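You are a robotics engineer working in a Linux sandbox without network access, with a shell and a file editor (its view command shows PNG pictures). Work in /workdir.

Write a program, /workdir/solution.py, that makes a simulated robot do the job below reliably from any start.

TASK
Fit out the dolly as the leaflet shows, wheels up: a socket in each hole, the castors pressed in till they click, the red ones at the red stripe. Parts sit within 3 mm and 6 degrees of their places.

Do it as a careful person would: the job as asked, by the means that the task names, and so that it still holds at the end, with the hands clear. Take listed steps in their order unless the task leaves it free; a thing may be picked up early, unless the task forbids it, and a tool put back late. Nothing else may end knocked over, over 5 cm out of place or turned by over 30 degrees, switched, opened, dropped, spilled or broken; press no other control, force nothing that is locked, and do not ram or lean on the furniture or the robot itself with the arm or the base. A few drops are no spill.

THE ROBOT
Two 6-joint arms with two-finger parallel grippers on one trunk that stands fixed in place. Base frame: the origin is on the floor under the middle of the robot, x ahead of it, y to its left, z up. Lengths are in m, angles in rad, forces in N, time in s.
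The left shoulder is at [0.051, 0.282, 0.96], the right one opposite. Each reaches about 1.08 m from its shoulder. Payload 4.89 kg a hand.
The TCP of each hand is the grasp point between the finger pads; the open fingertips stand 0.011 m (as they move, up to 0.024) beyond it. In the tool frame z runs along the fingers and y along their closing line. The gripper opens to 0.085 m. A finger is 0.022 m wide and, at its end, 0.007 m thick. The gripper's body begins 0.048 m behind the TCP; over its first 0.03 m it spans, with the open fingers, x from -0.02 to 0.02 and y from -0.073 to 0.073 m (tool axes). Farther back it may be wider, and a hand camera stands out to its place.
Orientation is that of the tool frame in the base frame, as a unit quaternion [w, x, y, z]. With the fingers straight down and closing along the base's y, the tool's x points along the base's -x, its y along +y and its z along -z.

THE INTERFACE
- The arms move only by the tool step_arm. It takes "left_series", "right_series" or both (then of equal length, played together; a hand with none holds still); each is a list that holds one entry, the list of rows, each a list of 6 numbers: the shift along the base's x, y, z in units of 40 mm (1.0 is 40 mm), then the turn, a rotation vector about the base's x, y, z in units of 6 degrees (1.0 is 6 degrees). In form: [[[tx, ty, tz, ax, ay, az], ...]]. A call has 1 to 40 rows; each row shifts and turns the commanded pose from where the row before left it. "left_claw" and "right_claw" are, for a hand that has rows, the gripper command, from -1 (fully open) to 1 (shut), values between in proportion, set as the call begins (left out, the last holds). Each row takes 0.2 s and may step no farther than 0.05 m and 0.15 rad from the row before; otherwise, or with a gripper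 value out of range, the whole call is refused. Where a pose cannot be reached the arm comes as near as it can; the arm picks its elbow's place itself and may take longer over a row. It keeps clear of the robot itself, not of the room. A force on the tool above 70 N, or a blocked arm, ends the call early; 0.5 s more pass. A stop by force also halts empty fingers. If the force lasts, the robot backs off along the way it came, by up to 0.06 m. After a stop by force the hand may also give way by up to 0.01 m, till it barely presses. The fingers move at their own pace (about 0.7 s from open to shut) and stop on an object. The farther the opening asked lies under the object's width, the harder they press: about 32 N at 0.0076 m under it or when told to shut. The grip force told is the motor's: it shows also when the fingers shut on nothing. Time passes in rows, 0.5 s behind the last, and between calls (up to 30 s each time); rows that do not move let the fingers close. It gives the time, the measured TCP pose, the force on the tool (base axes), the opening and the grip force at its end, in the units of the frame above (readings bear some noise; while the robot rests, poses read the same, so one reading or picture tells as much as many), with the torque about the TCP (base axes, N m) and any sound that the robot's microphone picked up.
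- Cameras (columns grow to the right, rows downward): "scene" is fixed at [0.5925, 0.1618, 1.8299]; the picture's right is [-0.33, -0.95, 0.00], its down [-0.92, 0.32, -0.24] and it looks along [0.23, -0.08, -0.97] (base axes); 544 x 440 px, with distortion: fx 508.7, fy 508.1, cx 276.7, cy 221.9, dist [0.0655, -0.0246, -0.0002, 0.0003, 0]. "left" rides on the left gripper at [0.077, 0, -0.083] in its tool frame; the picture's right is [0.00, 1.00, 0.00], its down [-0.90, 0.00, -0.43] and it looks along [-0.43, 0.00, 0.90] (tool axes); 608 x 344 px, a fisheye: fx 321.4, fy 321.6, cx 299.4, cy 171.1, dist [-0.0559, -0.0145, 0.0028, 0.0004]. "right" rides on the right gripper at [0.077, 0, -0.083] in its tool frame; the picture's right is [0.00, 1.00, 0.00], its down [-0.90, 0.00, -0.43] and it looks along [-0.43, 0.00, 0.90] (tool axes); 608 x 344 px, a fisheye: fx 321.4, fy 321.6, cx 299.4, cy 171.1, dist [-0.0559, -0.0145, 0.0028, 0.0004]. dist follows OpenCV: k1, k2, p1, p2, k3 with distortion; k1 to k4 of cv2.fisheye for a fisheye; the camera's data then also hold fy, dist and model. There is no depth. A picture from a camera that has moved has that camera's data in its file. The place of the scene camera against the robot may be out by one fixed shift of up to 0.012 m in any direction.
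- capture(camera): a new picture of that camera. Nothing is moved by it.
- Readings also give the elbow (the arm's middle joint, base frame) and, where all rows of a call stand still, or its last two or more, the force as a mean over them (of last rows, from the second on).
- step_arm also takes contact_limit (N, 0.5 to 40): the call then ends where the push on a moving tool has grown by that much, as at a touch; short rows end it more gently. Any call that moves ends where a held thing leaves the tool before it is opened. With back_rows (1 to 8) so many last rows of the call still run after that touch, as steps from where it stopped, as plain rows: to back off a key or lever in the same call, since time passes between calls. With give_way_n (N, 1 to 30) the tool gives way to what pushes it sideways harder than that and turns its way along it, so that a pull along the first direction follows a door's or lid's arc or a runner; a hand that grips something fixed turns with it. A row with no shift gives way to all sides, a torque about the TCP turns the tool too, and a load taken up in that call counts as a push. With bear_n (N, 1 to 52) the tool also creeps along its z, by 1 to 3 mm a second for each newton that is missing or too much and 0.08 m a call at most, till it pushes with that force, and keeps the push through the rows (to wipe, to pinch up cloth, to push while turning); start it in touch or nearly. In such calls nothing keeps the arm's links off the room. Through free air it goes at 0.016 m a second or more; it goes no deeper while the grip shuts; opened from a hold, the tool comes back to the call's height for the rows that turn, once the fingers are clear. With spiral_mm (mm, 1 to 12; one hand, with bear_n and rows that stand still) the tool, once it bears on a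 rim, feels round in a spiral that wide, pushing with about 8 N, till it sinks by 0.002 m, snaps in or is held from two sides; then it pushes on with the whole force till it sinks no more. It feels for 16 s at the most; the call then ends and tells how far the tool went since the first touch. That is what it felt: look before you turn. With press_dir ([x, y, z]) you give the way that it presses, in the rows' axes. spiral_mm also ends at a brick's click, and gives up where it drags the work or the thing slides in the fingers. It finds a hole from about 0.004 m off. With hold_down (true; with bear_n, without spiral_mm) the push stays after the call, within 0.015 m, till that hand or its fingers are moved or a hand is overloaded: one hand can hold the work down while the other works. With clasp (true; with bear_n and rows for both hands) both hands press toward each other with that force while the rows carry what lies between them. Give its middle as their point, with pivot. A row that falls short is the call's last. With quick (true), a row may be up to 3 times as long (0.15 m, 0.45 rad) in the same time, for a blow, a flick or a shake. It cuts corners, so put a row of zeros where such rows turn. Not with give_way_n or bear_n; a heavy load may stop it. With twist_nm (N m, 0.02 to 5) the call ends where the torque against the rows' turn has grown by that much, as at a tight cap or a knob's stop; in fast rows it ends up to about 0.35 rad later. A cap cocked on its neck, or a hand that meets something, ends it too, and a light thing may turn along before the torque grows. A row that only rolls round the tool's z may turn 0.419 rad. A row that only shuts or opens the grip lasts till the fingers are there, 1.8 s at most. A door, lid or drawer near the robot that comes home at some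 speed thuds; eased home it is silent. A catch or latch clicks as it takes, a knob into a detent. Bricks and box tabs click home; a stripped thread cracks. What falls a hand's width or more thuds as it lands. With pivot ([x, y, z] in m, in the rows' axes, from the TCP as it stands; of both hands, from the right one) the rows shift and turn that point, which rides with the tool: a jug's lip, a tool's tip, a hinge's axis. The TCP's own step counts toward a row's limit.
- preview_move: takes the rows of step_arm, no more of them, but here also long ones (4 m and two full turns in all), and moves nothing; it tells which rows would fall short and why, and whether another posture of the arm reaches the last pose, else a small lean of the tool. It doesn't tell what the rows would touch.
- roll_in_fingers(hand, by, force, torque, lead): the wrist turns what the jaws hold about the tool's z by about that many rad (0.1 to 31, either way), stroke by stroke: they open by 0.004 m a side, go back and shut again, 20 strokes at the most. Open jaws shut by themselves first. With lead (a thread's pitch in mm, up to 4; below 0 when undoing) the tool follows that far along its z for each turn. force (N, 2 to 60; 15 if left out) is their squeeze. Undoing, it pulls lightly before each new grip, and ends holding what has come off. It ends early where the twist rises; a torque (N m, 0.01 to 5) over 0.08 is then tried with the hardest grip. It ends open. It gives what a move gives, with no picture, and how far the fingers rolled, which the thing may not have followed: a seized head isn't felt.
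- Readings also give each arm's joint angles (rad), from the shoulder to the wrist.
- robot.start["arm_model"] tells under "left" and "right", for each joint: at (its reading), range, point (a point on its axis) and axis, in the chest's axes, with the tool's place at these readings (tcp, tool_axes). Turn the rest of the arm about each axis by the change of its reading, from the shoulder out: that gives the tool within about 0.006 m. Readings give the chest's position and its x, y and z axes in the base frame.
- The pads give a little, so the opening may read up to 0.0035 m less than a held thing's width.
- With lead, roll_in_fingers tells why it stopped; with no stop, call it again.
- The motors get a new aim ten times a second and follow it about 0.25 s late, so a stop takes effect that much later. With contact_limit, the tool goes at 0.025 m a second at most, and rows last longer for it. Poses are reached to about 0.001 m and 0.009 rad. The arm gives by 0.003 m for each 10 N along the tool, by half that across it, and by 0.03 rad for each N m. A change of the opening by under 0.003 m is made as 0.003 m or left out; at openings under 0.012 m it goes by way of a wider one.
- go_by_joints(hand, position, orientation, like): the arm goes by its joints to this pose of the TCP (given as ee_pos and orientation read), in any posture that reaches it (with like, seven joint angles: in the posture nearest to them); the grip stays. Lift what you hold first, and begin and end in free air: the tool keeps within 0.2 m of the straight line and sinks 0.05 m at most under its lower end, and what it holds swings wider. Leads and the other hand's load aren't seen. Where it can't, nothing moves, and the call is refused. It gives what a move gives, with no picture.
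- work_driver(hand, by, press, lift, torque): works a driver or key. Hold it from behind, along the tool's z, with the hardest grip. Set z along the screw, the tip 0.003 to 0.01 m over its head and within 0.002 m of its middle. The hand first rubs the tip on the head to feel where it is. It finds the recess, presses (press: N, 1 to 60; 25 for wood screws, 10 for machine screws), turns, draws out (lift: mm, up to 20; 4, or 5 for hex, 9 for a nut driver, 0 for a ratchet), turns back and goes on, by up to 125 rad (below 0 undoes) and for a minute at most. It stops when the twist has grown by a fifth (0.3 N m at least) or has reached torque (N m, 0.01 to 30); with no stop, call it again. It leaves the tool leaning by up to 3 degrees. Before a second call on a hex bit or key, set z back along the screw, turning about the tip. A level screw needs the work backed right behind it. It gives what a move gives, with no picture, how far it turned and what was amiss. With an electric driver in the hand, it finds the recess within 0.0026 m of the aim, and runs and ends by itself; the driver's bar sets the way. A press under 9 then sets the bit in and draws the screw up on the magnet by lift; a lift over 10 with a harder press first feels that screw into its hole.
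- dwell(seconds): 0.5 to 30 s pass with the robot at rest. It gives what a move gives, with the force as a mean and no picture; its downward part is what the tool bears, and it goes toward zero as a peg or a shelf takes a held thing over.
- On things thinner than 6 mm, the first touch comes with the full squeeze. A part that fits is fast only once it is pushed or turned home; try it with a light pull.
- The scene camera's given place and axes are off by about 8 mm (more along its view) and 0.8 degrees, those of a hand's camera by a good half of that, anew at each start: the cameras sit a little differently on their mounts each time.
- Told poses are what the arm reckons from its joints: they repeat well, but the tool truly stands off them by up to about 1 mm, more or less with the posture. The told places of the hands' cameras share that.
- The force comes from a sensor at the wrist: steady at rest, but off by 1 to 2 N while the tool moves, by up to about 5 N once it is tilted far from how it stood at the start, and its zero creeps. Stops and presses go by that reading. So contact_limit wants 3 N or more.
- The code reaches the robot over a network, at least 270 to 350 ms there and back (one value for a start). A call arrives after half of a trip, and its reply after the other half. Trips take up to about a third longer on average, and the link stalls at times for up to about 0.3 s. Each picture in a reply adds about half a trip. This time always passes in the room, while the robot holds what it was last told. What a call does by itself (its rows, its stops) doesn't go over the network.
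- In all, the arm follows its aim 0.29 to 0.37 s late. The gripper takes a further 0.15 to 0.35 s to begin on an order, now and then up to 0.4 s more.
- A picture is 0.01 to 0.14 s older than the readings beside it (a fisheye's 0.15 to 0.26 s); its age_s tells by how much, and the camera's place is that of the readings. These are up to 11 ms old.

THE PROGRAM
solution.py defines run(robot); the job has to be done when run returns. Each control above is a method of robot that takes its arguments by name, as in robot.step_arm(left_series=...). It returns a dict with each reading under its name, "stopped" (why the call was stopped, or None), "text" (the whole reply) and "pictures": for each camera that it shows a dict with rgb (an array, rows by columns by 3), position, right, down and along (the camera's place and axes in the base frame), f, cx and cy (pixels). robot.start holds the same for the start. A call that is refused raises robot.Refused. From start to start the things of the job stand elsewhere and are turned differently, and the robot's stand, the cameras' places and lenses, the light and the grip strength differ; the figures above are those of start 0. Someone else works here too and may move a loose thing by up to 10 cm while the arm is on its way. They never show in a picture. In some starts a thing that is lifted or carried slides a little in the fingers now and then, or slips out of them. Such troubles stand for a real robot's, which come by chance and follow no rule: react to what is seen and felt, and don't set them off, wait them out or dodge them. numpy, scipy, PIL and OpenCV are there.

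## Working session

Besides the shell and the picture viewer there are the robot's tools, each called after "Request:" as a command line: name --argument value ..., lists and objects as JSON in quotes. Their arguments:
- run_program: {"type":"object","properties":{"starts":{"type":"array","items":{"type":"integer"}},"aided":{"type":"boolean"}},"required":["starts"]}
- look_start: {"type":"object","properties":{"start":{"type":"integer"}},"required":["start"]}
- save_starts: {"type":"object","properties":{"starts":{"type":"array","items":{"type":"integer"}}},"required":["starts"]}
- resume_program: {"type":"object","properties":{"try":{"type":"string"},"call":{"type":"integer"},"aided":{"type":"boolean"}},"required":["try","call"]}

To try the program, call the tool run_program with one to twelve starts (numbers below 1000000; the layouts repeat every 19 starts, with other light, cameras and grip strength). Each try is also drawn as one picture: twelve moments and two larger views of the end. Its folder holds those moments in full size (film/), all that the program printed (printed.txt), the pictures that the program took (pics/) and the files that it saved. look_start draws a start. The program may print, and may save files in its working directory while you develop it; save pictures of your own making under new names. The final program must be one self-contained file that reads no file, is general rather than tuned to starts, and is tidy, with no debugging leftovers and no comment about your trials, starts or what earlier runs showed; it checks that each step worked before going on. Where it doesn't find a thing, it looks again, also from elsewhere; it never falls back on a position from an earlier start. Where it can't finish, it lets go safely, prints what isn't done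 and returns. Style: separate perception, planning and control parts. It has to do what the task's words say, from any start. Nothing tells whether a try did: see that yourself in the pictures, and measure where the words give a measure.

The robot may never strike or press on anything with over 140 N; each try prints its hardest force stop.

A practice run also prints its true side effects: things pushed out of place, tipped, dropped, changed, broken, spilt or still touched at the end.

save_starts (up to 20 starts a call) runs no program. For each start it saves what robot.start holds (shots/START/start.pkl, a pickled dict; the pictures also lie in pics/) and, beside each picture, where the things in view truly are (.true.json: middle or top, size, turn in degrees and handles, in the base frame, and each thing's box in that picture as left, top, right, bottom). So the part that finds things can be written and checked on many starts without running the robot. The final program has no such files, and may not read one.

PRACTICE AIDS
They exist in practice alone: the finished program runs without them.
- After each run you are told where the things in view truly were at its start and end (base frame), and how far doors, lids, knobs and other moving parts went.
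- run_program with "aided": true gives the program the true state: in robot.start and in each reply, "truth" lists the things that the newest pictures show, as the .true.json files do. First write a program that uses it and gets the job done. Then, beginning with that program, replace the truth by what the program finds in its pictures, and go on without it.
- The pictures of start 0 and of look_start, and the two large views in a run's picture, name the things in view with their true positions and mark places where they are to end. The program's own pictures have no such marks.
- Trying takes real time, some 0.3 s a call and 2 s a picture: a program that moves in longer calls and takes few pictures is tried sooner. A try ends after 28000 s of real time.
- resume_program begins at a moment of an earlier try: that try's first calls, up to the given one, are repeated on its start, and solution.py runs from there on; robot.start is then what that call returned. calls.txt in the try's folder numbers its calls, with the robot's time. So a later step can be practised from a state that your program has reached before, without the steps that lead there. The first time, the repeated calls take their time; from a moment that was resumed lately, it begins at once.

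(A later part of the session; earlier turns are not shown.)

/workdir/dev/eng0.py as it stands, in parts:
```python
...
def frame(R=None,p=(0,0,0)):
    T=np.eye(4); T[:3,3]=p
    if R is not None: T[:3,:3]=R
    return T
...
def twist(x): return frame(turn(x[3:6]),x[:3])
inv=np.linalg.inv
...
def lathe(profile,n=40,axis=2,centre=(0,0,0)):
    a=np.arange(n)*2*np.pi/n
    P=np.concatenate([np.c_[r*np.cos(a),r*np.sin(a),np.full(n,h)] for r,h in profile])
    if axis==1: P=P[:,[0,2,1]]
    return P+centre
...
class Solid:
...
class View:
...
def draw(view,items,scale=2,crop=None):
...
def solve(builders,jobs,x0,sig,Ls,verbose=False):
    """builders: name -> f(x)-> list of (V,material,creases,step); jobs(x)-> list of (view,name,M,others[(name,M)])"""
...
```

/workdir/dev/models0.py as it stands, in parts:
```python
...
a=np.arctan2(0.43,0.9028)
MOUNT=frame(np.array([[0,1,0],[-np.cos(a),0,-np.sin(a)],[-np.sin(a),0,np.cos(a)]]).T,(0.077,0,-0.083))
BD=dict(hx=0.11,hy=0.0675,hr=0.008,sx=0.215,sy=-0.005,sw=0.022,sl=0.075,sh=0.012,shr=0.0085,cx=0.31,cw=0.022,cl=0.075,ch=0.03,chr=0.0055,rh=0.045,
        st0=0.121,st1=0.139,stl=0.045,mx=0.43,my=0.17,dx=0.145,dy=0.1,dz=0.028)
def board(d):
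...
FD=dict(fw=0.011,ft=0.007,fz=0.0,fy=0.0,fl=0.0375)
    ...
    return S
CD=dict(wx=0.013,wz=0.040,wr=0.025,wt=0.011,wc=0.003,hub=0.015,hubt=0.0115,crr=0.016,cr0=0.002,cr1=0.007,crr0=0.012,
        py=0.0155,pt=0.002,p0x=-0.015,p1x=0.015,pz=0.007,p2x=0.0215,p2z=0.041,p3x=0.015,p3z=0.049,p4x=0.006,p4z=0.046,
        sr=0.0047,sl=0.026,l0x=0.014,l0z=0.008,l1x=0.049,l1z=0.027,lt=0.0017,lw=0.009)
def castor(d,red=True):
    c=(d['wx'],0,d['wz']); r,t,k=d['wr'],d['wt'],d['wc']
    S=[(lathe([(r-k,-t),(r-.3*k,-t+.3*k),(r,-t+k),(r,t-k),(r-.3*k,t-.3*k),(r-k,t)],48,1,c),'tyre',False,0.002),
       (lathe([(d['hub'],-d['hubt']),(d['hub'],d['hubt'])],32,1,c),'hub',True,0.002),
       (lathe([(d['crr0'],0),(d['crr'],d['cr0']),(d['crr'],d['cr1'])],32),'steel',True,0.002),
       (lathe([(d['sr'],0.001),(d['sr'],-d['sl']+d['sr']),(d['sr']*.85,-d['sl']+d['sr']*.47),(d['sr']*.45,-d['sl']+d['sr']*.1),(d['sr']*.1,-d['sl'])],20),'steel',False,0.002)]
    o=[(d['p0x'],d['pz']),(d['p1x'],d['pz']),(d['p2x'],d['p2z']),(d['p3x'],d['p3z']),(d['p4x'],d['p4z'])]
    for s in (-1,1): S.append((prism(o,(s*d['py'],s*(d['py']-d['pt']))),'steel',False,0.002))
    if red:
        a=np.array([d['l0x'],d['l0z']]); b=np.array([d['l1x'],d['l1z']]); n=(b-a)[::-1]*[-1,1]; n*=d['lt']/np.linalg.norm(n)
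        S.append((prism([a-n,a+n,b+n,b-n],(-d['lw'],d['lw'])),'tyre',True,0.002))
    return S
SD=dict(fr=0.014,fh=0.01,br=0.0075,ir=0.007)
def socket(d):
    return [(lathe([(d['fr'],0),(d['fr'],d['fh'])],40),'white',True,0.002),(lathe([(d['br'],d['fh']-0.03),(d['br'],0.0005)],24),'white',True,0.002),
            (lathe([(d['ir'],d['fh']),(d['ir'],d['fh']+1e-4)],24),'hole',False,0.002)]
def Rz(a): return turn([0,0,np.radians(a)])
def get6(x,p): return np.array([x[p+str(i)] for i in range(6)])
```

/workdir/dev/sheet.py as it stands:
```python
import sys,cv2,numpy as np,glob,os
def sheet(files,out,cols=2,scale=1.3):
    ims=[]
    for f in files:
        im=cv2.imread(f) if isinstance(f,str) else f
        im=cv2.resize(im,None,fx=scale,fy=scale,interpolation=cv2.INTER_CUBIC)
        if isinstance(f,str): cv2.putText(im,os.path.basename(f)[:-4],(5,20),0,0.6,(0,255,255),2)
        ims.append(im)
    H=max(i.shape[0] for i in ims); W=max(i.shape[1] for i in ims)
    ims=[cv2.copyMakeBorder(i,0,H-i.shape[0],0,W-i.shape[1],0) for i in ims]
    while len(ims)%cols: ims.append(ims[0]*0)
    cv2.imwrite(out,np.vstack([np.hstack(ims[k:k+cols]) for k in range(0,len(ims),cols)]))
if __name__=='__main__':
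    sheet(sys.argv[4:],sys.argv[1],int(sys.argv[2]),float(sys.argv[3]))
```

View /workdir/v/a.png

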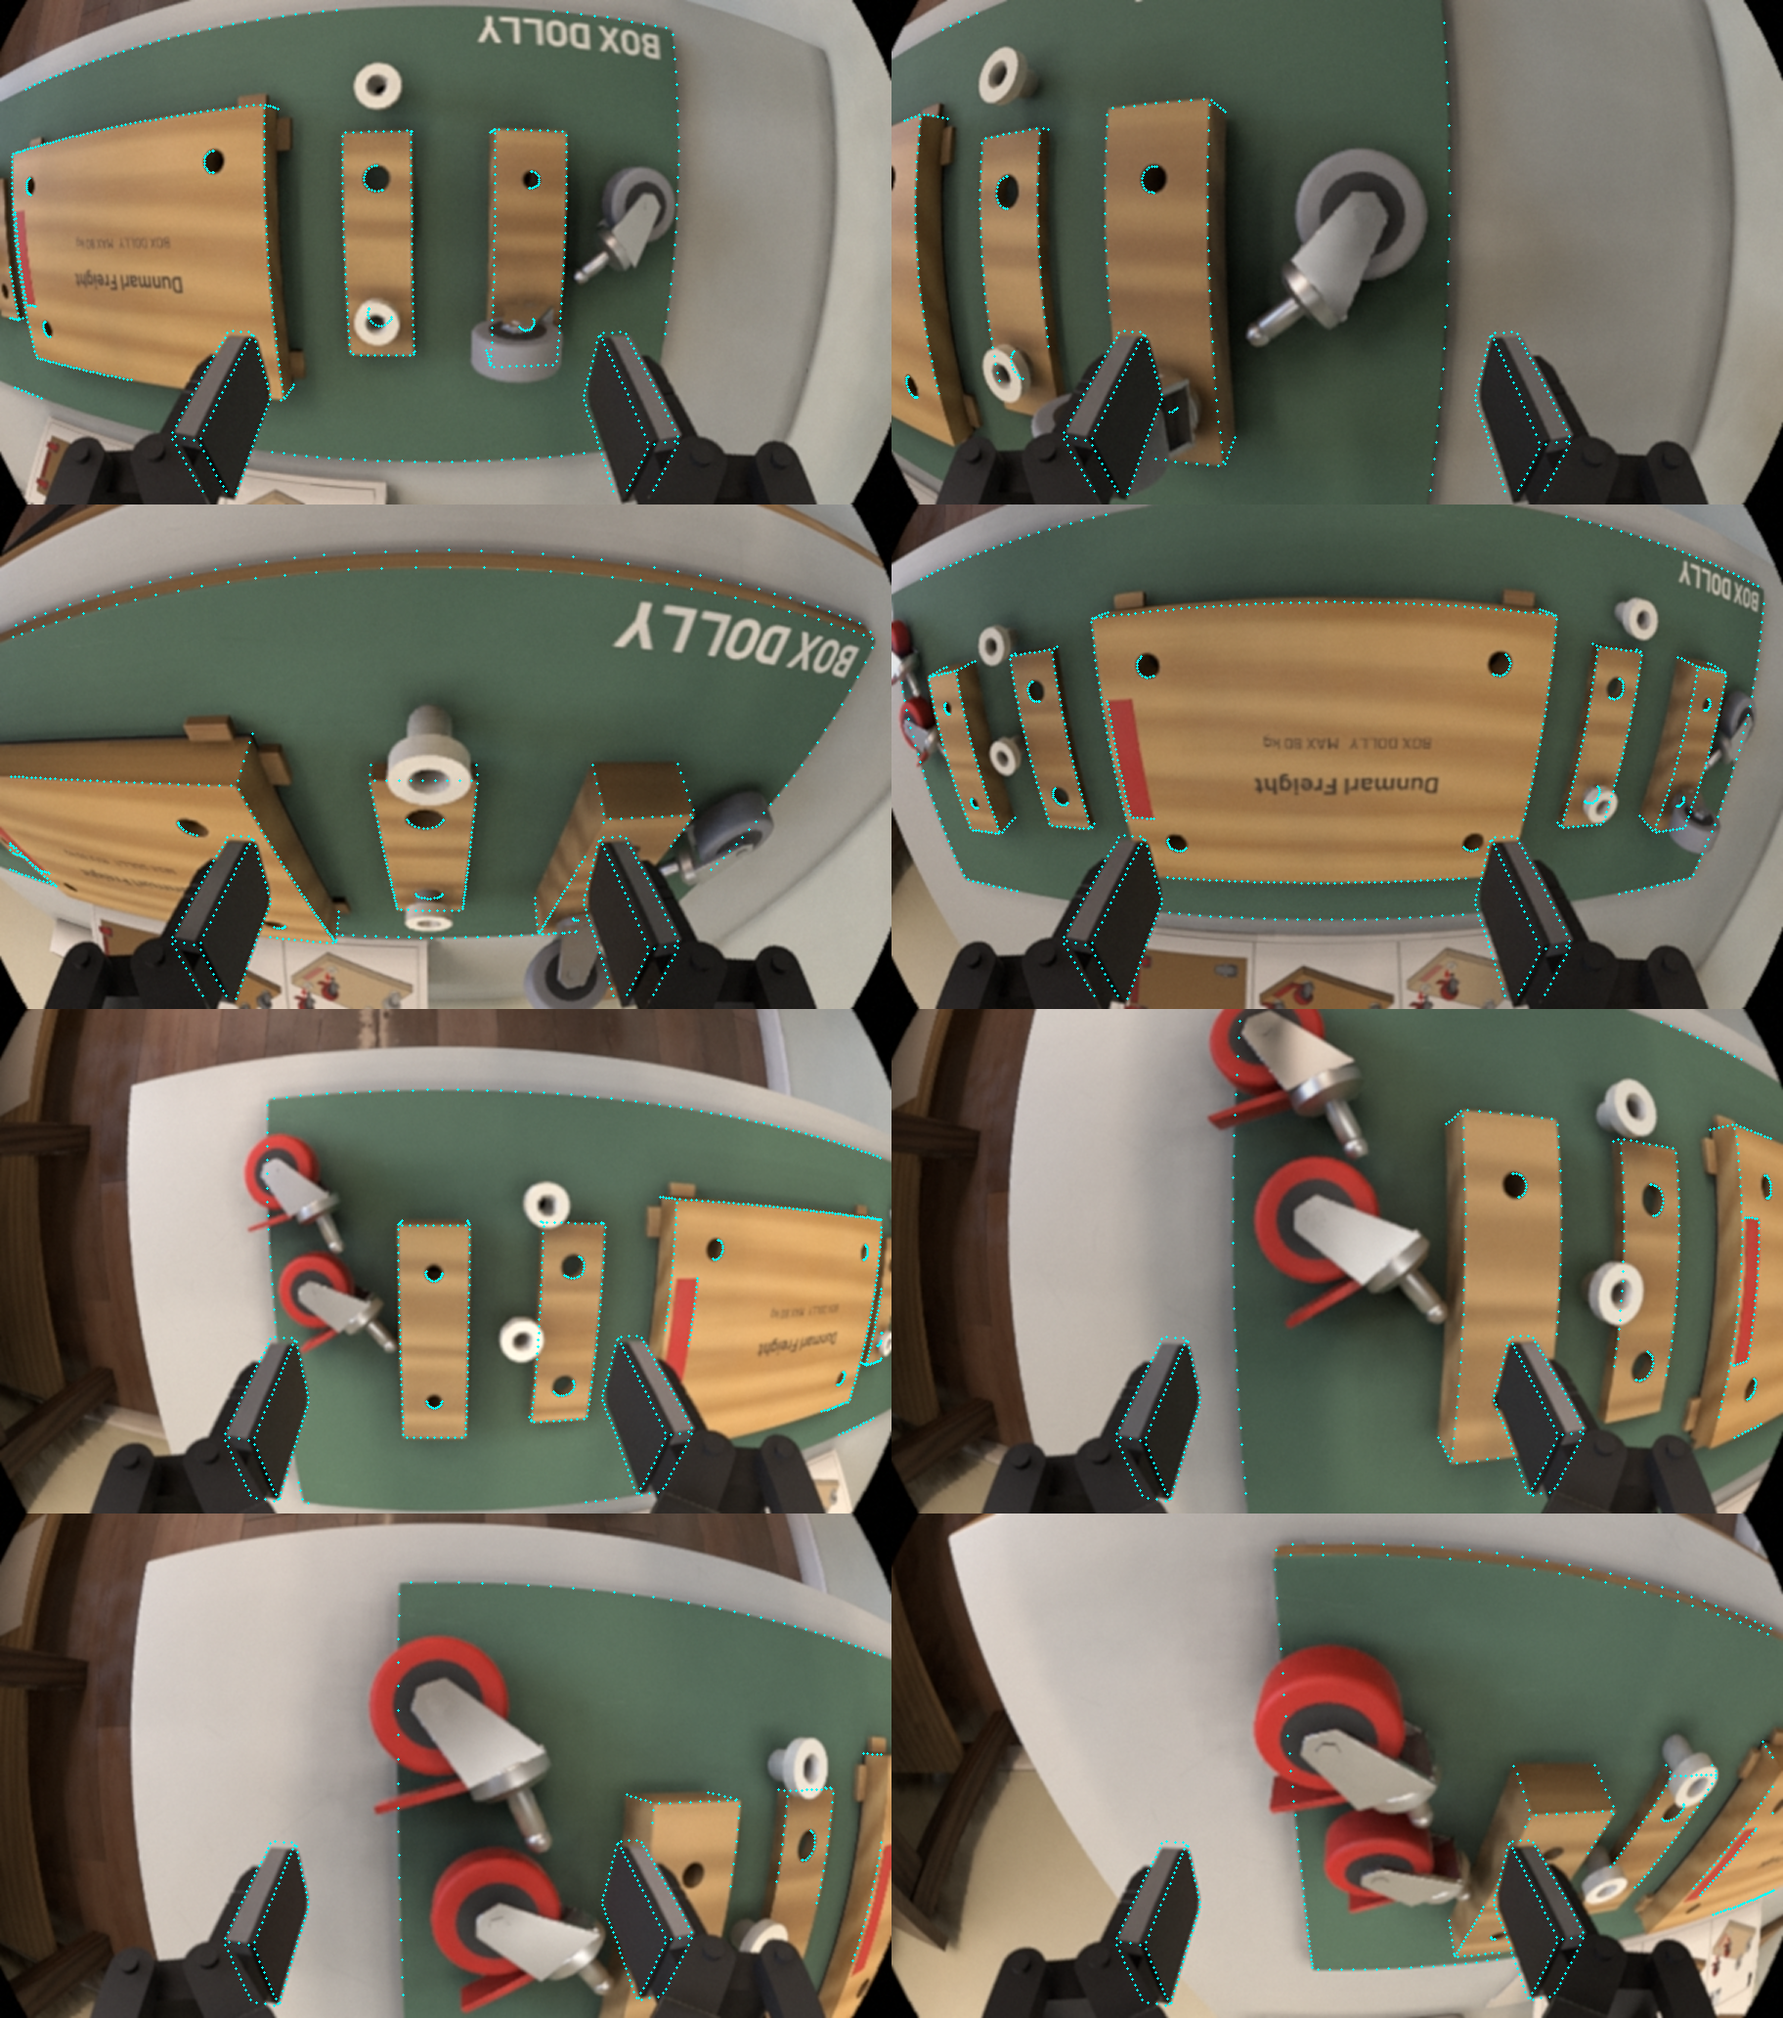

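```bash
cd /workdir; cat > dev/m2.py <<'EOF'
import sys; sys.path.insert(0,'/workdir/dev')
from models0 import *
from sheet import sheet
from base import q2R
np.set_printoptions(suppress=True,precision=2,linewidth=160)
log=pickle.load(open('runs/003_start0/log.pkl','rb'))
V=[]
for e in log:
    if e['cam']=='scene': continue
    v=View(e['reply']['pictures'][e['cam']],e['cam']); st=e['state']; h=e['cam']
    v.tool=frame((v.told@inv(MOUNT))[:3,:3],st[h+'_ee_pos']); v.w=st[h+'_grip_width']; v.tag=e['tag']
    print(h,((v.told@inv(MOUNT))[:3,3]-v.tool[:3,3])*1000)
    if v.w>0.08 and e['tag'] not in ('leaflet',): V.append(v)
x1=pickle.load(open('dev/x1.pkl','rb'))
x1.update(BD); x1.update(hx=.108,hy=.066,hr=.0075,sh=.010,chr=.0052,st0=.122,st1=.141,shr=.0083)
B=frame(Rz(-90),(0.855,0.1,0.752))
for mode in ('cam','tcp'):
    x0=dict(x1); sig={}
    for h in ('left','right'):
        for i in range(6): sig[h+str(i)]=0.005 if i<3 else 0.01
        for i in range(6): x0['b'+h+str(i)]=0.; sig['b'+h+str(i)]=0.005
    def camT(x,v): return (v.told if mode=='cam' else v.tool@MOUNT)@twist(get6(x,v.hand))
    def jobs(x):
        return [(v,'board',inv(camT(x,v))@B@twist(get6(x,'b'+v.hand)),[('mask',inv(MOUNT@twist(get6(x,v.hand))))]) for v in V]
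    bl=dict(board=board,mask=fingermask,pads=fingers)
    x,s=solve(bl,jobs,x0,sig,[4,3,2,2],True)
    for h in ('left','right'): print(mode,h,'delta',get6(x,h)*1000,'board(base)',Rz(-90)@get6(x,'b'+h)[:3]*1000,get6(x,'b'+h)[3:]*1000)
    for h in ('left','right'):
        y0={**x,**{'f'+str(i):0. for i in range(6)}}
        y,_=solve(bl,lambda y:[(v,'pads',inv(MOUNT@twist(get6(y,h)))@twist(get6(y,'f')),[]) for v in V if v.hand==h],y0,{'f0':.003,'f1':.003,'f2':.003,'fy':.002,'ft':.002,'fw':.002,'fl':.003},[4,3,2,2])
        print('  fingers',h,get6(y,'f')[:3]*1000,[round(y[k]*1000,2) for k in FD])
    for v in V:
        y0={**x,**{'v'+str(i):0. for i in range(6)}}
        y,_=solve(bl,lambda y:[(v,'board',inv(camT(y,v)@twist(get6(y,'v')))@B@twist(get6(y,'b'+v.hand)),[('mask',inv(MOUNT@twist(get6(y,v.hand))))])],y0,{'v'+str(i):.003 for i in range(6)},[3,2,2])
        print('   view',v.hand,get6(y,'v')*1000)
    if mode=='cam': pickle.dump(x,open('dev/x2.pkl','wb'))
EOF
time python3 dev/m2.py
```

```text
left [-1.6  -0.65  0.59]
left [-1.2  -0.65  0.3 ]
left [-1.22 -0.76  0.34]
left [-1.26 -0.52  0.28]
left [-1.51 -0.54  0.43]
left [-1.23 -0.22  0.59]
left [-1.21 -0.67  0.3 ]
left [-1.5  -0.87  0.42]
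left [-1.28 -0.67  0.02]
left [-1.11 -0.85  0.56]
left [-1.2  -0.3   0.78]
left [-1.14 -0.48  0.56]
right [-0.64 -1.45 -1.17]
right [-0.15 -1.67 -1.41]
right [-0.11 -1.31 -1.37]
right [-0.56 -1.67 -0.84]
right [-0.4  -1.48 -1.17]
right [-0.18 -1.35 -0.75]
right [-0.34 -1.68 -0.55]
L 4 n 6139 med 0.295
L 3 n 6157 med 0.274
L 2 n 6160 med 0.265
L 2 n 6159 med 0.266
cam left delta [ 3.14 -1.    4.82 -3.83  5.12  0.9 ] board(base) [-1.68 -0.77 -0.31] [-0.05  0.31 -0.2 ]
cam right delta [-4.69 -1.82 -3.79 -1.81 -2.47  1.11] board(base) [-0.87 -1.49 -1.28] [ 1.89  3.65 -0.55]
  fingers left [0.5  0.67 0.21] [np.float64(10.9), np.float64(6.68), 0.0, np.float64(0.34), np.float64(37.36)]
  fingers right [0.75 0.22 0.39] [np.float64(10.88), np.float64(6.71), 0.0, np.float64(0.36), np.float64(37.3)]
   view left [-0.22  0.41 -0.63  0.9   0.53  0.06]
   view left [ 0.41  0.54 -0.09  2.17 -1.15  0.11]
   view left [ 0.26  0.35  0.21  1.66 -1.1   0.07]
   view left [-0.14 -0.25  0.01 -1.39  0.27 -0.16]
   view left [-0.59 -0.56 -0.57 -3.01  2.65  0.89]
   view left [-0.53 -0.69 -0.1  -3.97  1.25  0.75]
   view left [-0.05  0.75  0.22  4.25  0.08 -0.13]
   view left [-0.    0.33 -0.3   2.35  0.56 -0.56]
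   view left [ 0.14 -0.01  0.13 -0.23 -0.44  0.51]
   view right [ 0.16  2.35 -0.85  6.54 -0.5  -0.27]
   view right [ 0.31  0.84 -0.17  2.63 -1.18 -1.93]
   view right [-0.57  0.56  0.33  2.56  1.91 -0.91]
   view right [-0.1  -0.15  0.14 -0.41  0.28  0.43]
   view right [ 0.21 -0.24 -0.49 -1.84 -2.89 -0.17]
   view right [ 0.31 -0.31 -0.28 -0.83 -2.37 -1.93]
L 4 n 6162 med 0.286
L 3 n 6125 med 0.279
L 2 n 6129 med 0.269
L 2 n 6132 med 0.271
tcp left delta [ 2.56 -0.7   4.81 -3.5   4.33  0.91] board(base) [-0.27 -0.91 -0.33] [-0.09 -0.3  -0.48]
tcp right delta [-4.91 -1.22 -4.16 -1.68 -3.3   1.44] board(base) [ 0.17 -0.36  0.23] [ 2.2   3.49 -1.7 ]
  fingers left [ 0.3  -0.    0.05] [np.float64(10.9), np.float64(6.67), 0.0, np.float64(0.32), np.float64(37.33)]
  fingers right [ 0.27 -0.11 -0.06] [np.float64(10.89), np.float64(6.71), 0.0, np.float64(0.41), np.float64(37.36)]
   view left [-0.14  0.22 -1.07  0.65  0.62  0.06]
   view left [ 0.41  0.53 -0.15  1.84 -1.    0.25]
   view left [ 0.08  0.36  0.17  1.45 -0.96  0.26]
   view left [-0.09 -0.31  0.14 -1.61  0.41 -0.26]
   view left [-0.55 -0.66 -0.68 -3.2   2.82  0.57]
   view left [-0.27 -0.61 -0.31 -3.86  1.49  0.53]
   view left [-0.12  0.74  0.22  3.88  0.2  -0.13]
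   view left [-0.28  0.28 -0.49  2.35  0.67 -0.85]
   view left [ 0.27  0.14  0.21  0.51 -0.64  0.33]
   view right [ 0.26  1.84 -0.85  6.3  -0.11  0.47]
   view right [ 0.1   0.67  0.04  2.3  -0.77 -1.14]
   view right [-0.35  0.39  0.51  2.13  2.27 -0.25]
   view right [-0.16 -0.29 -0.   -0.81  0.2   0.79]
   view right [ 0.58 -0.39 -0.19 -2.13 -2.78  0.31]
   view right [ 0.24 -0.25 -0.42 -0.82 -2.3  -1.89]
real	0m6.894s
user	0m7.751s
sys	0m0.099s
```

```bash
cd /workdir; cat > dev/m3.py <<'EOF'
import sys; sys.path.insert(0,'/workdir/dev')
from models0 import *
from sheet import sheet
np.set_printoptions(suppress=True,precision=2,linewidth=160)
log=pickle.load(open('runs/003_start0/log.pkl','rb'))
x2=pickle.load(open('dev/x2.pkl','rb'))
D=dict(left=np.array([2.56,-0.7,4.81,-3.5,4.33,0.91])/1000,right=np.array([-4.91,-1.22,-4.16,-1.68,-3.3,1.44])/1000)
V=[]
for e in log:
    if e['cam']=='scene': continue
    v=View(e['reply']['pictures'][e['cam']],e['cam']); st=e['state']; h=e['cam']
    v.tool=frame((v.told@inv(MOUNT))[:3,:3],st[h+'_ee_pos']); v.w=st[h+'_grip_width']; v.tag=e['tag']; v.T=v.tool@MOUNT@twist(D[h])
    if v.w>0.08 and e['tag'] not in ('leaflet','','deck'): V.append(v)
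B=frame(Rz(-90),(0.855,0.1,0.752))
def lying(c,yaw,side):
    x=Rz(yaw)[:,0]; y=np.array([0,0,side*1.]); R=np.c_[x,y,np.cross(x,y)]
    return R
def at(R,c,red): return frame(R,np.array(c)-R@[0.017 if red else 0.011,0,0.0195])
parts=[('grey',at(Rz(-90),(0.895,0.399,0.801),0),'left'),('grey',at(lying(0,-142,1),(0.834,0.474,0.768),0),'left'),
       ('red',at(lying(0,-49,1),(0.838,-0.28,0.767),1),'right'),('red',at(lying(0,-65,1),(0.76,-0.308,0.767),1),'right')]
parts[2]=('red',at(Rz(0)@lying(0,-49,-1),(0.838,-0.28,0.767),1),'right'); parts[3]=('red',at(lying(0,-65,-1),(0.76,-0.308,0.767),1),'right')
for c,h in [((0.895,0.315),'left'),((0.748,0.318),'left'),((0.851,-0.152),'right'),((0.762,-0.139),'right')]: parts.append(('socket',frame(None,c+(0.772,)),h))
x0={**x2,**CD,**SD}; 
x0.update(sh=.010)
B0=dict(x2)
bl=dict(board=lambda d:board(B0),mask=fingermask,grey=lambda d:castor(d,False),red=castor,socket=socket)
sig={}
for k in range(8):
    for i in range(6): x0[f'p{k}_{i}']=0.; sig[f'p{k}_{i}']=0.003 if i<3 else (0.05 if k<4 else 1e-4)
for j in range(len(V)):
    for i in range(6): x0[f'v{j}_{i}']=0.; sig[f'v{j}_{i}']=0.0003 if i<3 else 0.001
def jobs(x):
    J=[]; P=[T@twist(get6(x,f'p{k}_')) for k,(n,T,h) in enumerate(parts)]
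    for j,v in enumerate(V):
        C=inv(v.T@twist(get6(x,f'v{j}_')))
        for k,(n,T,h) in enumerate(parts):
            if h==v.hand and np.linalg.norm((C@P[k])[:3,3])<0.3 and (C@P[k])[2,3]>0.08:
                J.append((v,n,C@P[k],[('mask',C@v.tool),('board',C@B)]+[(parts[m][0],C@P[m]) for m in range(8) if m!=k and parts[m][2]==h]))
    return J
def show(x,out):
    S={n:[Solid(*a) for a in b(x)] for n,b in bl.items()}
    J=[j for j in jobs(x) if np.linalg.norm(j[2][:3,3])<0.23]
    sheet([draw(v,[(S[n],M,[(S[a],b) for a,b in o])],2.6,420) for v,n,M,o in J if n!='socket'][:16],out,4,1)
    sheet([draw(v,[(S[n],M,[(S[a],b) for a,b in o])],4,400) for v,n,M,o in J if n=='socket'][:8],'v/b.png',4,1)
if __name__=='__main__':
    show(x0,'v/c.png')
    x,s=solve(bl,jobs,x0,sig,[6,4],True)
    for k in {**CD,**SD}: sig[k]=0.002
    for k in ('sl','wz','wx'): sig[k]=0.002
    sig['pz']=0; sig['pt']=0; sig['fh']=0.001; sig['wx']=0.0002
    x,s=solve(bl,jobs,x,sig,[6,5,4,3,3,2],True)
    print({k:(float(round(x[k]*1000,2)),float(round(s.get(k,0)*1000,2))) for k in {**CD,**SD}})
    for k in range(8): print(k,get6(x,f'p{k}_')*1000)
    pickle.dump(x,open('dev/x3.pkl','wb'))
    show(x,'v/a.png')
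EOF
time python3 dev/m3.py
```

```text
L 6 n 6184 med 0.724
L 4 n 6259 med 0.581
L 6 n 6258 med 0.437
L 5 n 6803 med 0.344
L 4 n 7162 med 0.316
L 3 n 7101 med 0.267
L 3 n 7054 med 0.257
L 2 n 7024 med 0.225
{'wx': (12.78, 0.08), 'wz': (37.59, 0.07), 'wr': (25.12, 0.04), 'wt': (9.95, 0.13), 'wc': (1.96, 0.21), 'hub': (15.95, 0.03), 'hubt': (10.74, 0.05), 'crr': (16.04, 0.04), 'cr0': (0.18, 0.06), 'cr1': (6.41, 0.07), 'crr0': (12.04, 1.44), 'py': (16.28, 0.05), 'pt': (2.0, 0.0), 'p0x': (-12.24, 0.1), 'p1x': (16.01, 0.09), 'pz': (7.0, 0.0), 'p2x': (21.71, 0.11), 'p2z': (39.76, 0.2), 'p3x': (16.66, 0.23), 'p3z': (45.62, 0.14), 'p4x': (7.1, 0.15), 'p4z': (44.53, 0.14), 'sr': (4.98, 0.05), 'sl': (29.82, 0.1), 'l0x': (15.08, 0.24), 'l0z': (7.4, 0.16), 'l1x': (48.82, 0.12), 'l1z': (21.71, 0.16), 'lt': (1.43, 0.05), 'lw': (8.42, 0.11), 'fr': (14.31, 0.02), 'fh': (9.12, 0.05), 'br': (8.05, 0.06), 'ir': (6.75, 0.04)}
0 [ 0.4   0.27  2.78 -2.63 16.85 -6.43]
1 [ 0.09 -0.44  2.76 21.4   7.38  1.28]
2 [   2.3    -0.35    1.71 -136.27  -89.9   -70.69]
3 [  1.15   0.99   2.19  16.35 -25.05 -24.57]
4 [ 0.35 -1.01  0.44 -0.01 -0.01 -0.  ]
5 [-0.01 -0.79  0.46 -0.01 -0.   -0.  ]
6 [-0.66 -0.49  0.7   0.01  0.    0.  ]
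7 [-0.69 -0.93  0.95  0.01  0.   -0.  ]
real	0m8.829s
user	0m9.880s
sys	0m0.165s
```

View /workdir/v/a.png

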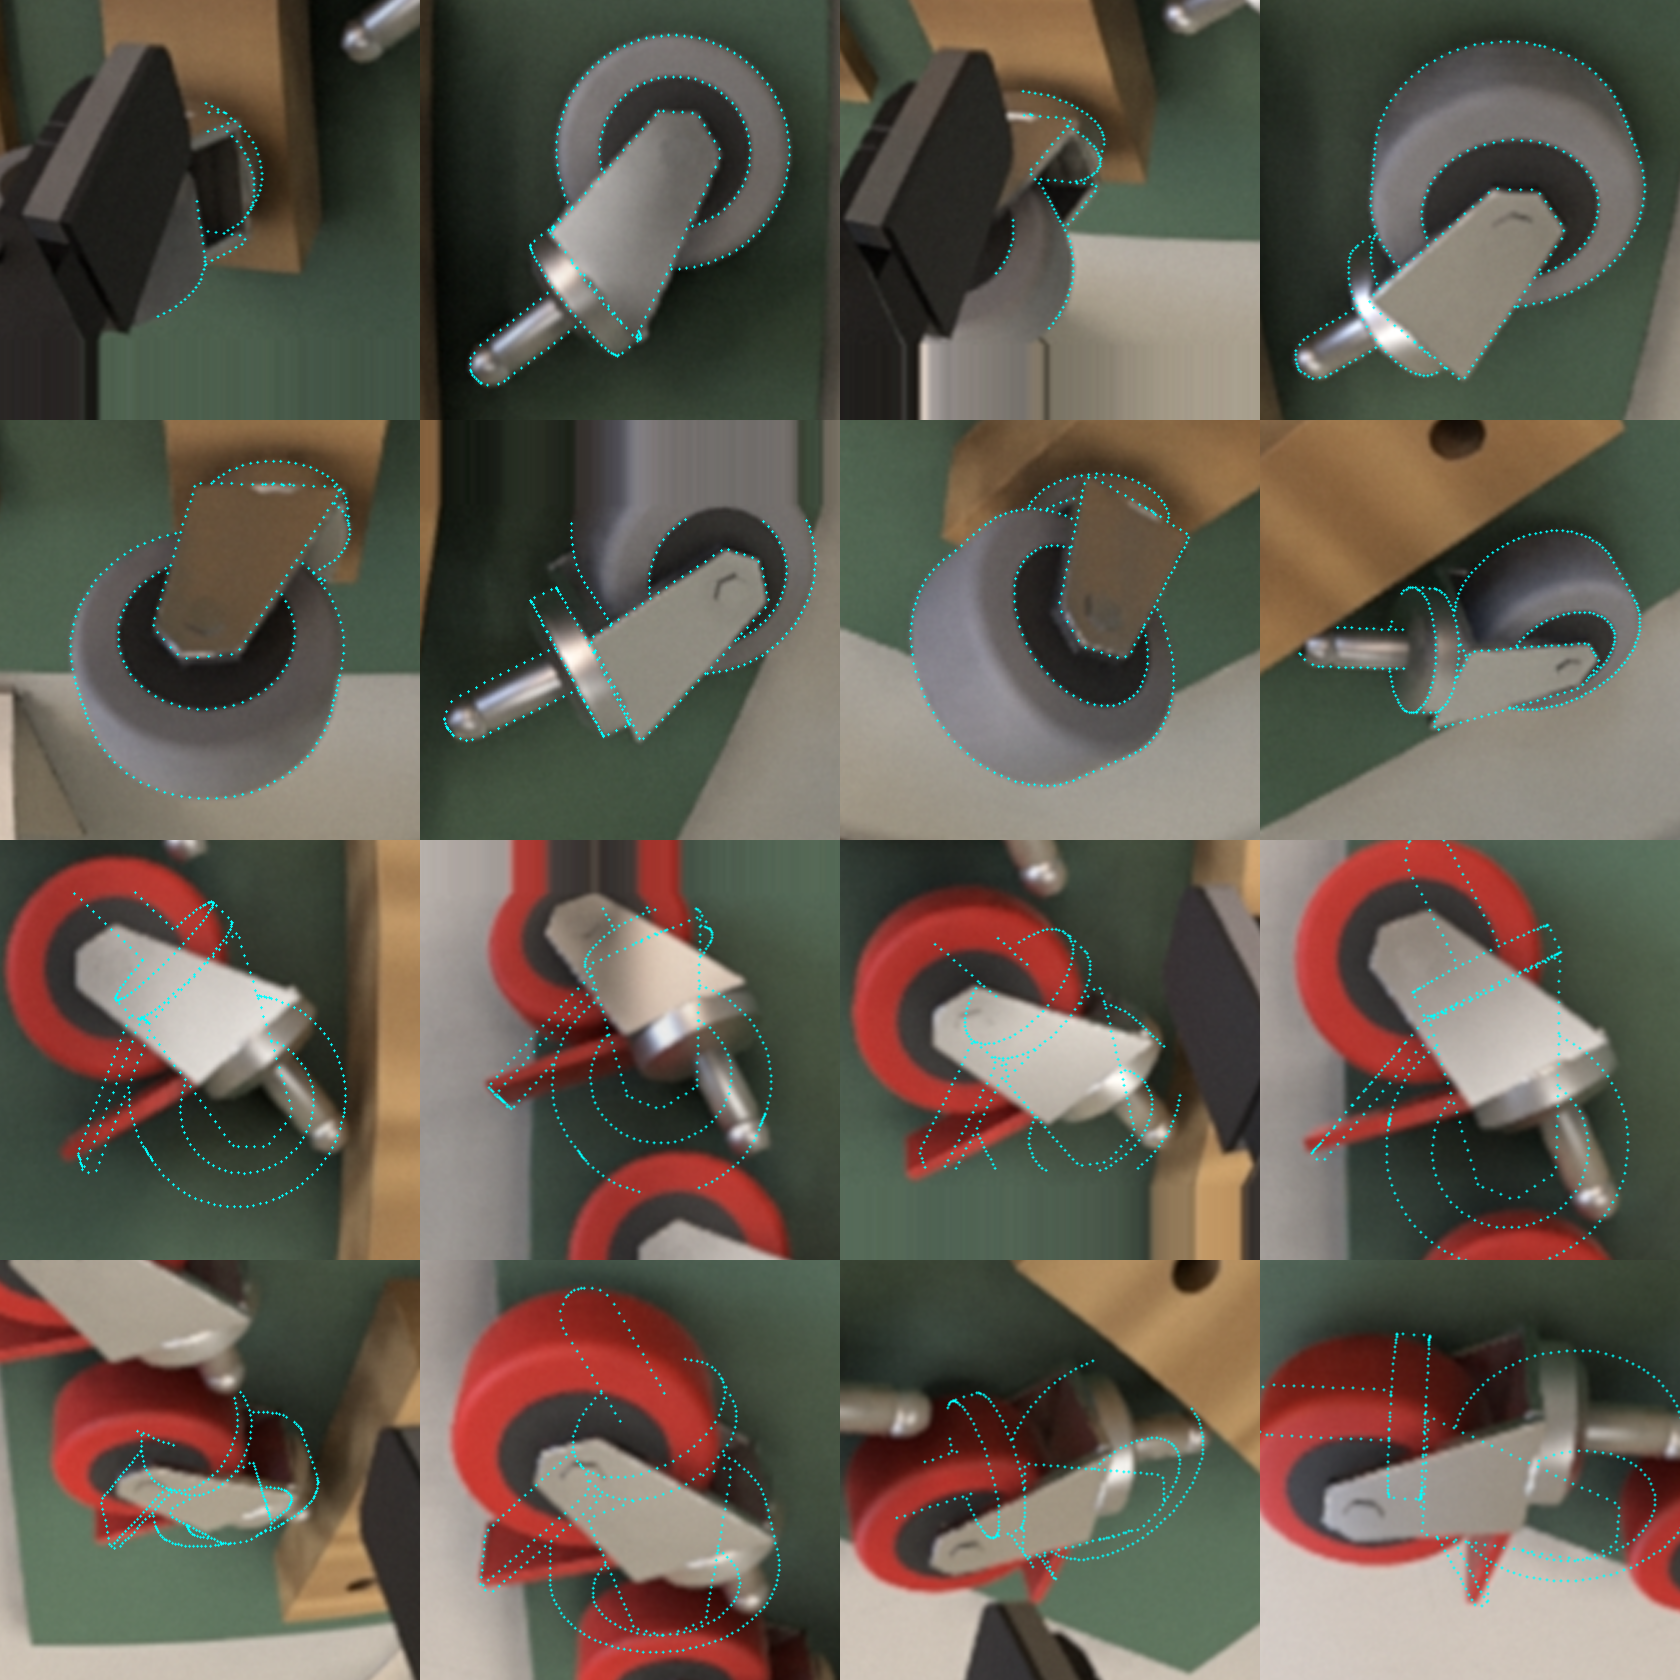

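View /workdir/v/b.png

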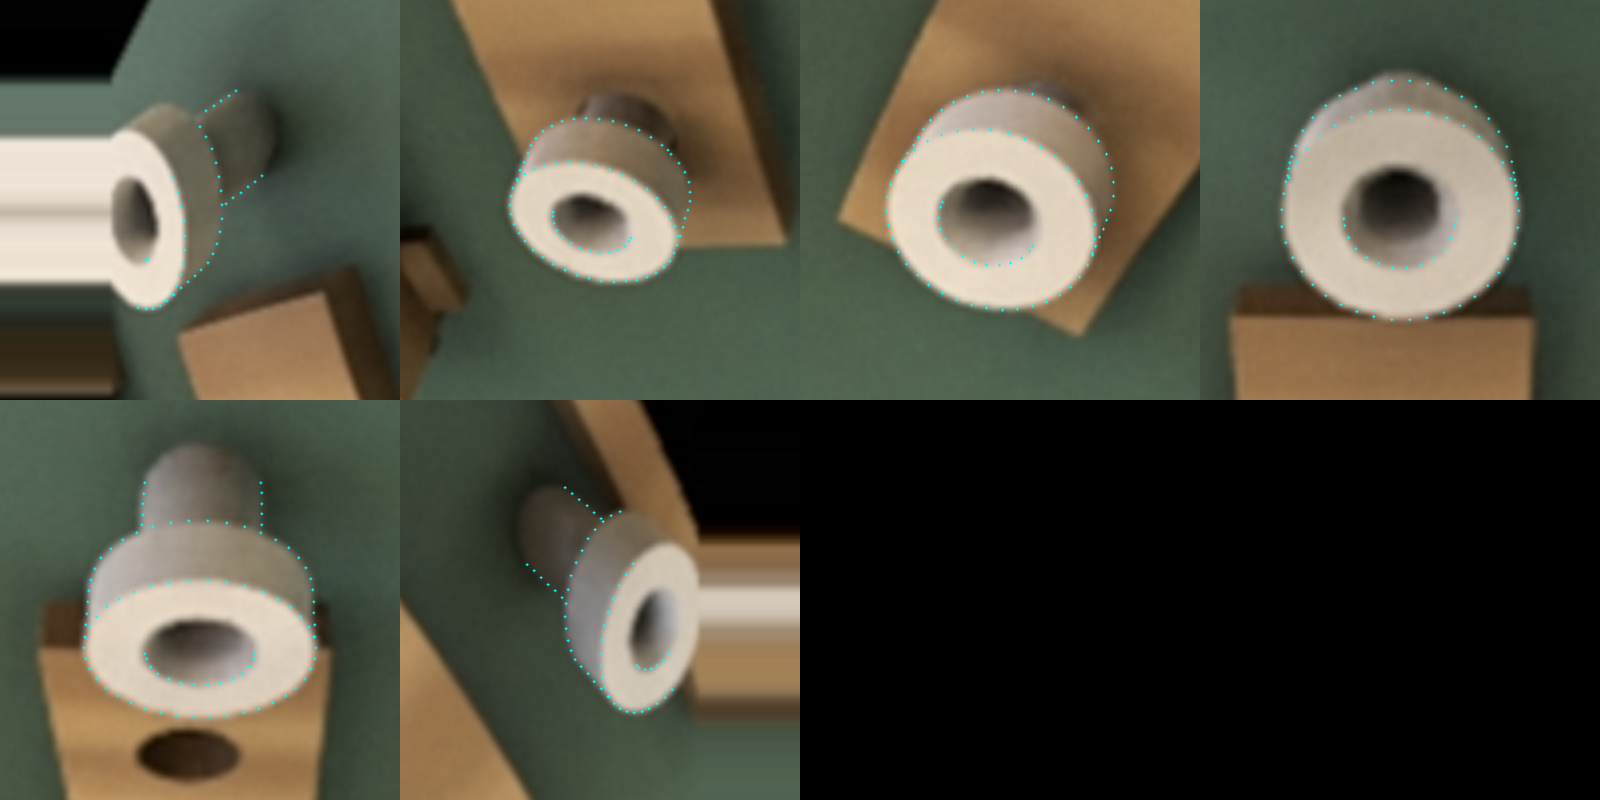

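```bash
cd /workdir; sed -i "/^parts\[2\]=/d" dev/m3.py; python3 - <<'EOF'
import re
s=open('/workdir/dev/models0.py').read()
s=s.replace("CD=dict(wx=0.013,wz=0.040,wr=0.025,wt=0.011,wc=0.003,hub=0.015,hubt=0.0115,crr=0.016,cr0=0.002,cr1=0.007,crr0=0.012,\n        py=0.0155,pt=0.002,p0x=-0.015,p1x=0.015,pz=0.007,p2x=0.0215,p2z=0.041,p3x=0.015,p3z=0.049,p4x=0.006,p4z=0.046,\n        sr=0.0047,sl=0.026,l0x=0.014,l0z=0.008,l1x=0.049,l1z=0.027,lt=0.0017,lw=0.009)",
"CD=dict(wx=0.013,wz=0.040,wr=0.025,wt=0.010,wc=0.002,hub=0.016,hubt=0.0107,crr=0.016,cr0=0.0026,cr1=0.009,crr0=0.011,\n        py=0.016,pt=0.002,p0x=-0.0122,p1x=0.016,pz=0.009,p2x=0.0217,p2z=0.042,p3x=0.0167,p3z=0.048,p4x=0.007,p4z=0.047,\n        sr=0.005,sl=0.027,l0x=0.015,l0z=0.01,l1x=0.049,l1z=0.025,lt=0.0015,lw=0.009)")
s=s.replace("(lathe([(d['crr0'],0),(d['crr'],d['cr0']),(d['crr'],d['cr1'])],32),'steel',True,0.002),","(lathe([(d['crr'],d['cr0']),(d['crr'],d['cr1'])],32),'steel',True,0.002),(lathe([(d['crr0'],0),(d['crr0'],d['cr0']+5e-4)],32),'steel',False,0.002),")
s=s.replace("(lathe([(d['br'],d['fh']-0.03),(d['br'],0.0005)],24),'white',True,0.002)","(lathe([(d['br2'],d['fh']-0.0292),(d['br'],0.0005)],24),'white',True,0.002)").replace("br=0.0075,","br=0.0075,br2=0.0075,")
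open('/workdir/dev/models0.py','w').write(s)
s=open('/workdir/dev/m3.py').read()
s=s.replace("sig['pz']=0;","sig['wz']=0;").replace("sig['fh']=0.001","sig['fh']=0.002")
open('/workdir/dev/m3.py','w').write(s)
EOF
python3 dev/m3.py
```

```text
L 6 n 6730 med 0.395
L 4 n 6721 med 0.352
L 6 n 6722 med 0.272
L 5 n 6695 med 0.268
L 4 n 6708 med 0.254
L 3 n 6672 med 0.243
L 3 n 6818 med 0.244
L 2 n 6792 med 0.227
{'wx': (12.84, 0.06), 'wz': (40.0, 0.0), 'wr': (25.07, 0.03), 'wt': (9.67, 0.12), 'wc': (1.66, 0.18), 'hub': (15.85, 0.02), 'hubt': (10.59, 0.04), 'crr': (16.04, 0.03), 'cr0': (2.74, 0.04), 'cr1': (9.0, 0.05), 'crr0': (12.46, 0.11), 'py': (15.9, 0.04), 'pt': (2.0, 0.0), 'p0x': (-13.66, 0.07), 'p1x': (15.74, 0.07), 'pz': (9.18, 0.05), 'p2x': (21.64, 0.08), 'p2z': (42.3, 0.14), 'p3x': (16.9, 0.16), 'p3z': (47.89, 0.08), 'p4x': (6.87, 0.1), 'p4z': (46.89, 0.1), 'sr': (5.05, 0.03), 'sl': (27.12, 0.08), 'l0x': (14.68, 0.11), 'l0z': (10.52, 0.15), 'l1x': (50.56, 0.16), 'l1z': (26.35, 0.18), 'lt': (3.7, 0.07), 'lw': (8.54, 0.13), 'fr': (14.29, 0.02), 'fh': (9.11, 0.05), 'br': (9.48, 0.2), 'br2': (7.41, 0.06), 'ir': (6.75, 0.04)}
0 [ 0.48  0.01  0.55 -2.22 13.4  -8.26]
1 [ 0.44  0.03  0.21 20.46  3.82  1.76]
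2 [  0.28   0.93   1.11  15.78  -3.41 -23.73]
3 [ -0.17   0.68   0.97  20.17   6.02 -19.35]
4 [ 0.06 -0.88  0.78 -0.01 -0.01 -0.  ]
5 [-0.04 -0.67  0.78 -0.01 -0.   -0.  ]
6 [-0.7  -0.94  1.    0.01 -0.    0.  ]
7 [-0.66 -0.91  0.95  0.01  0.    0.  ]
```

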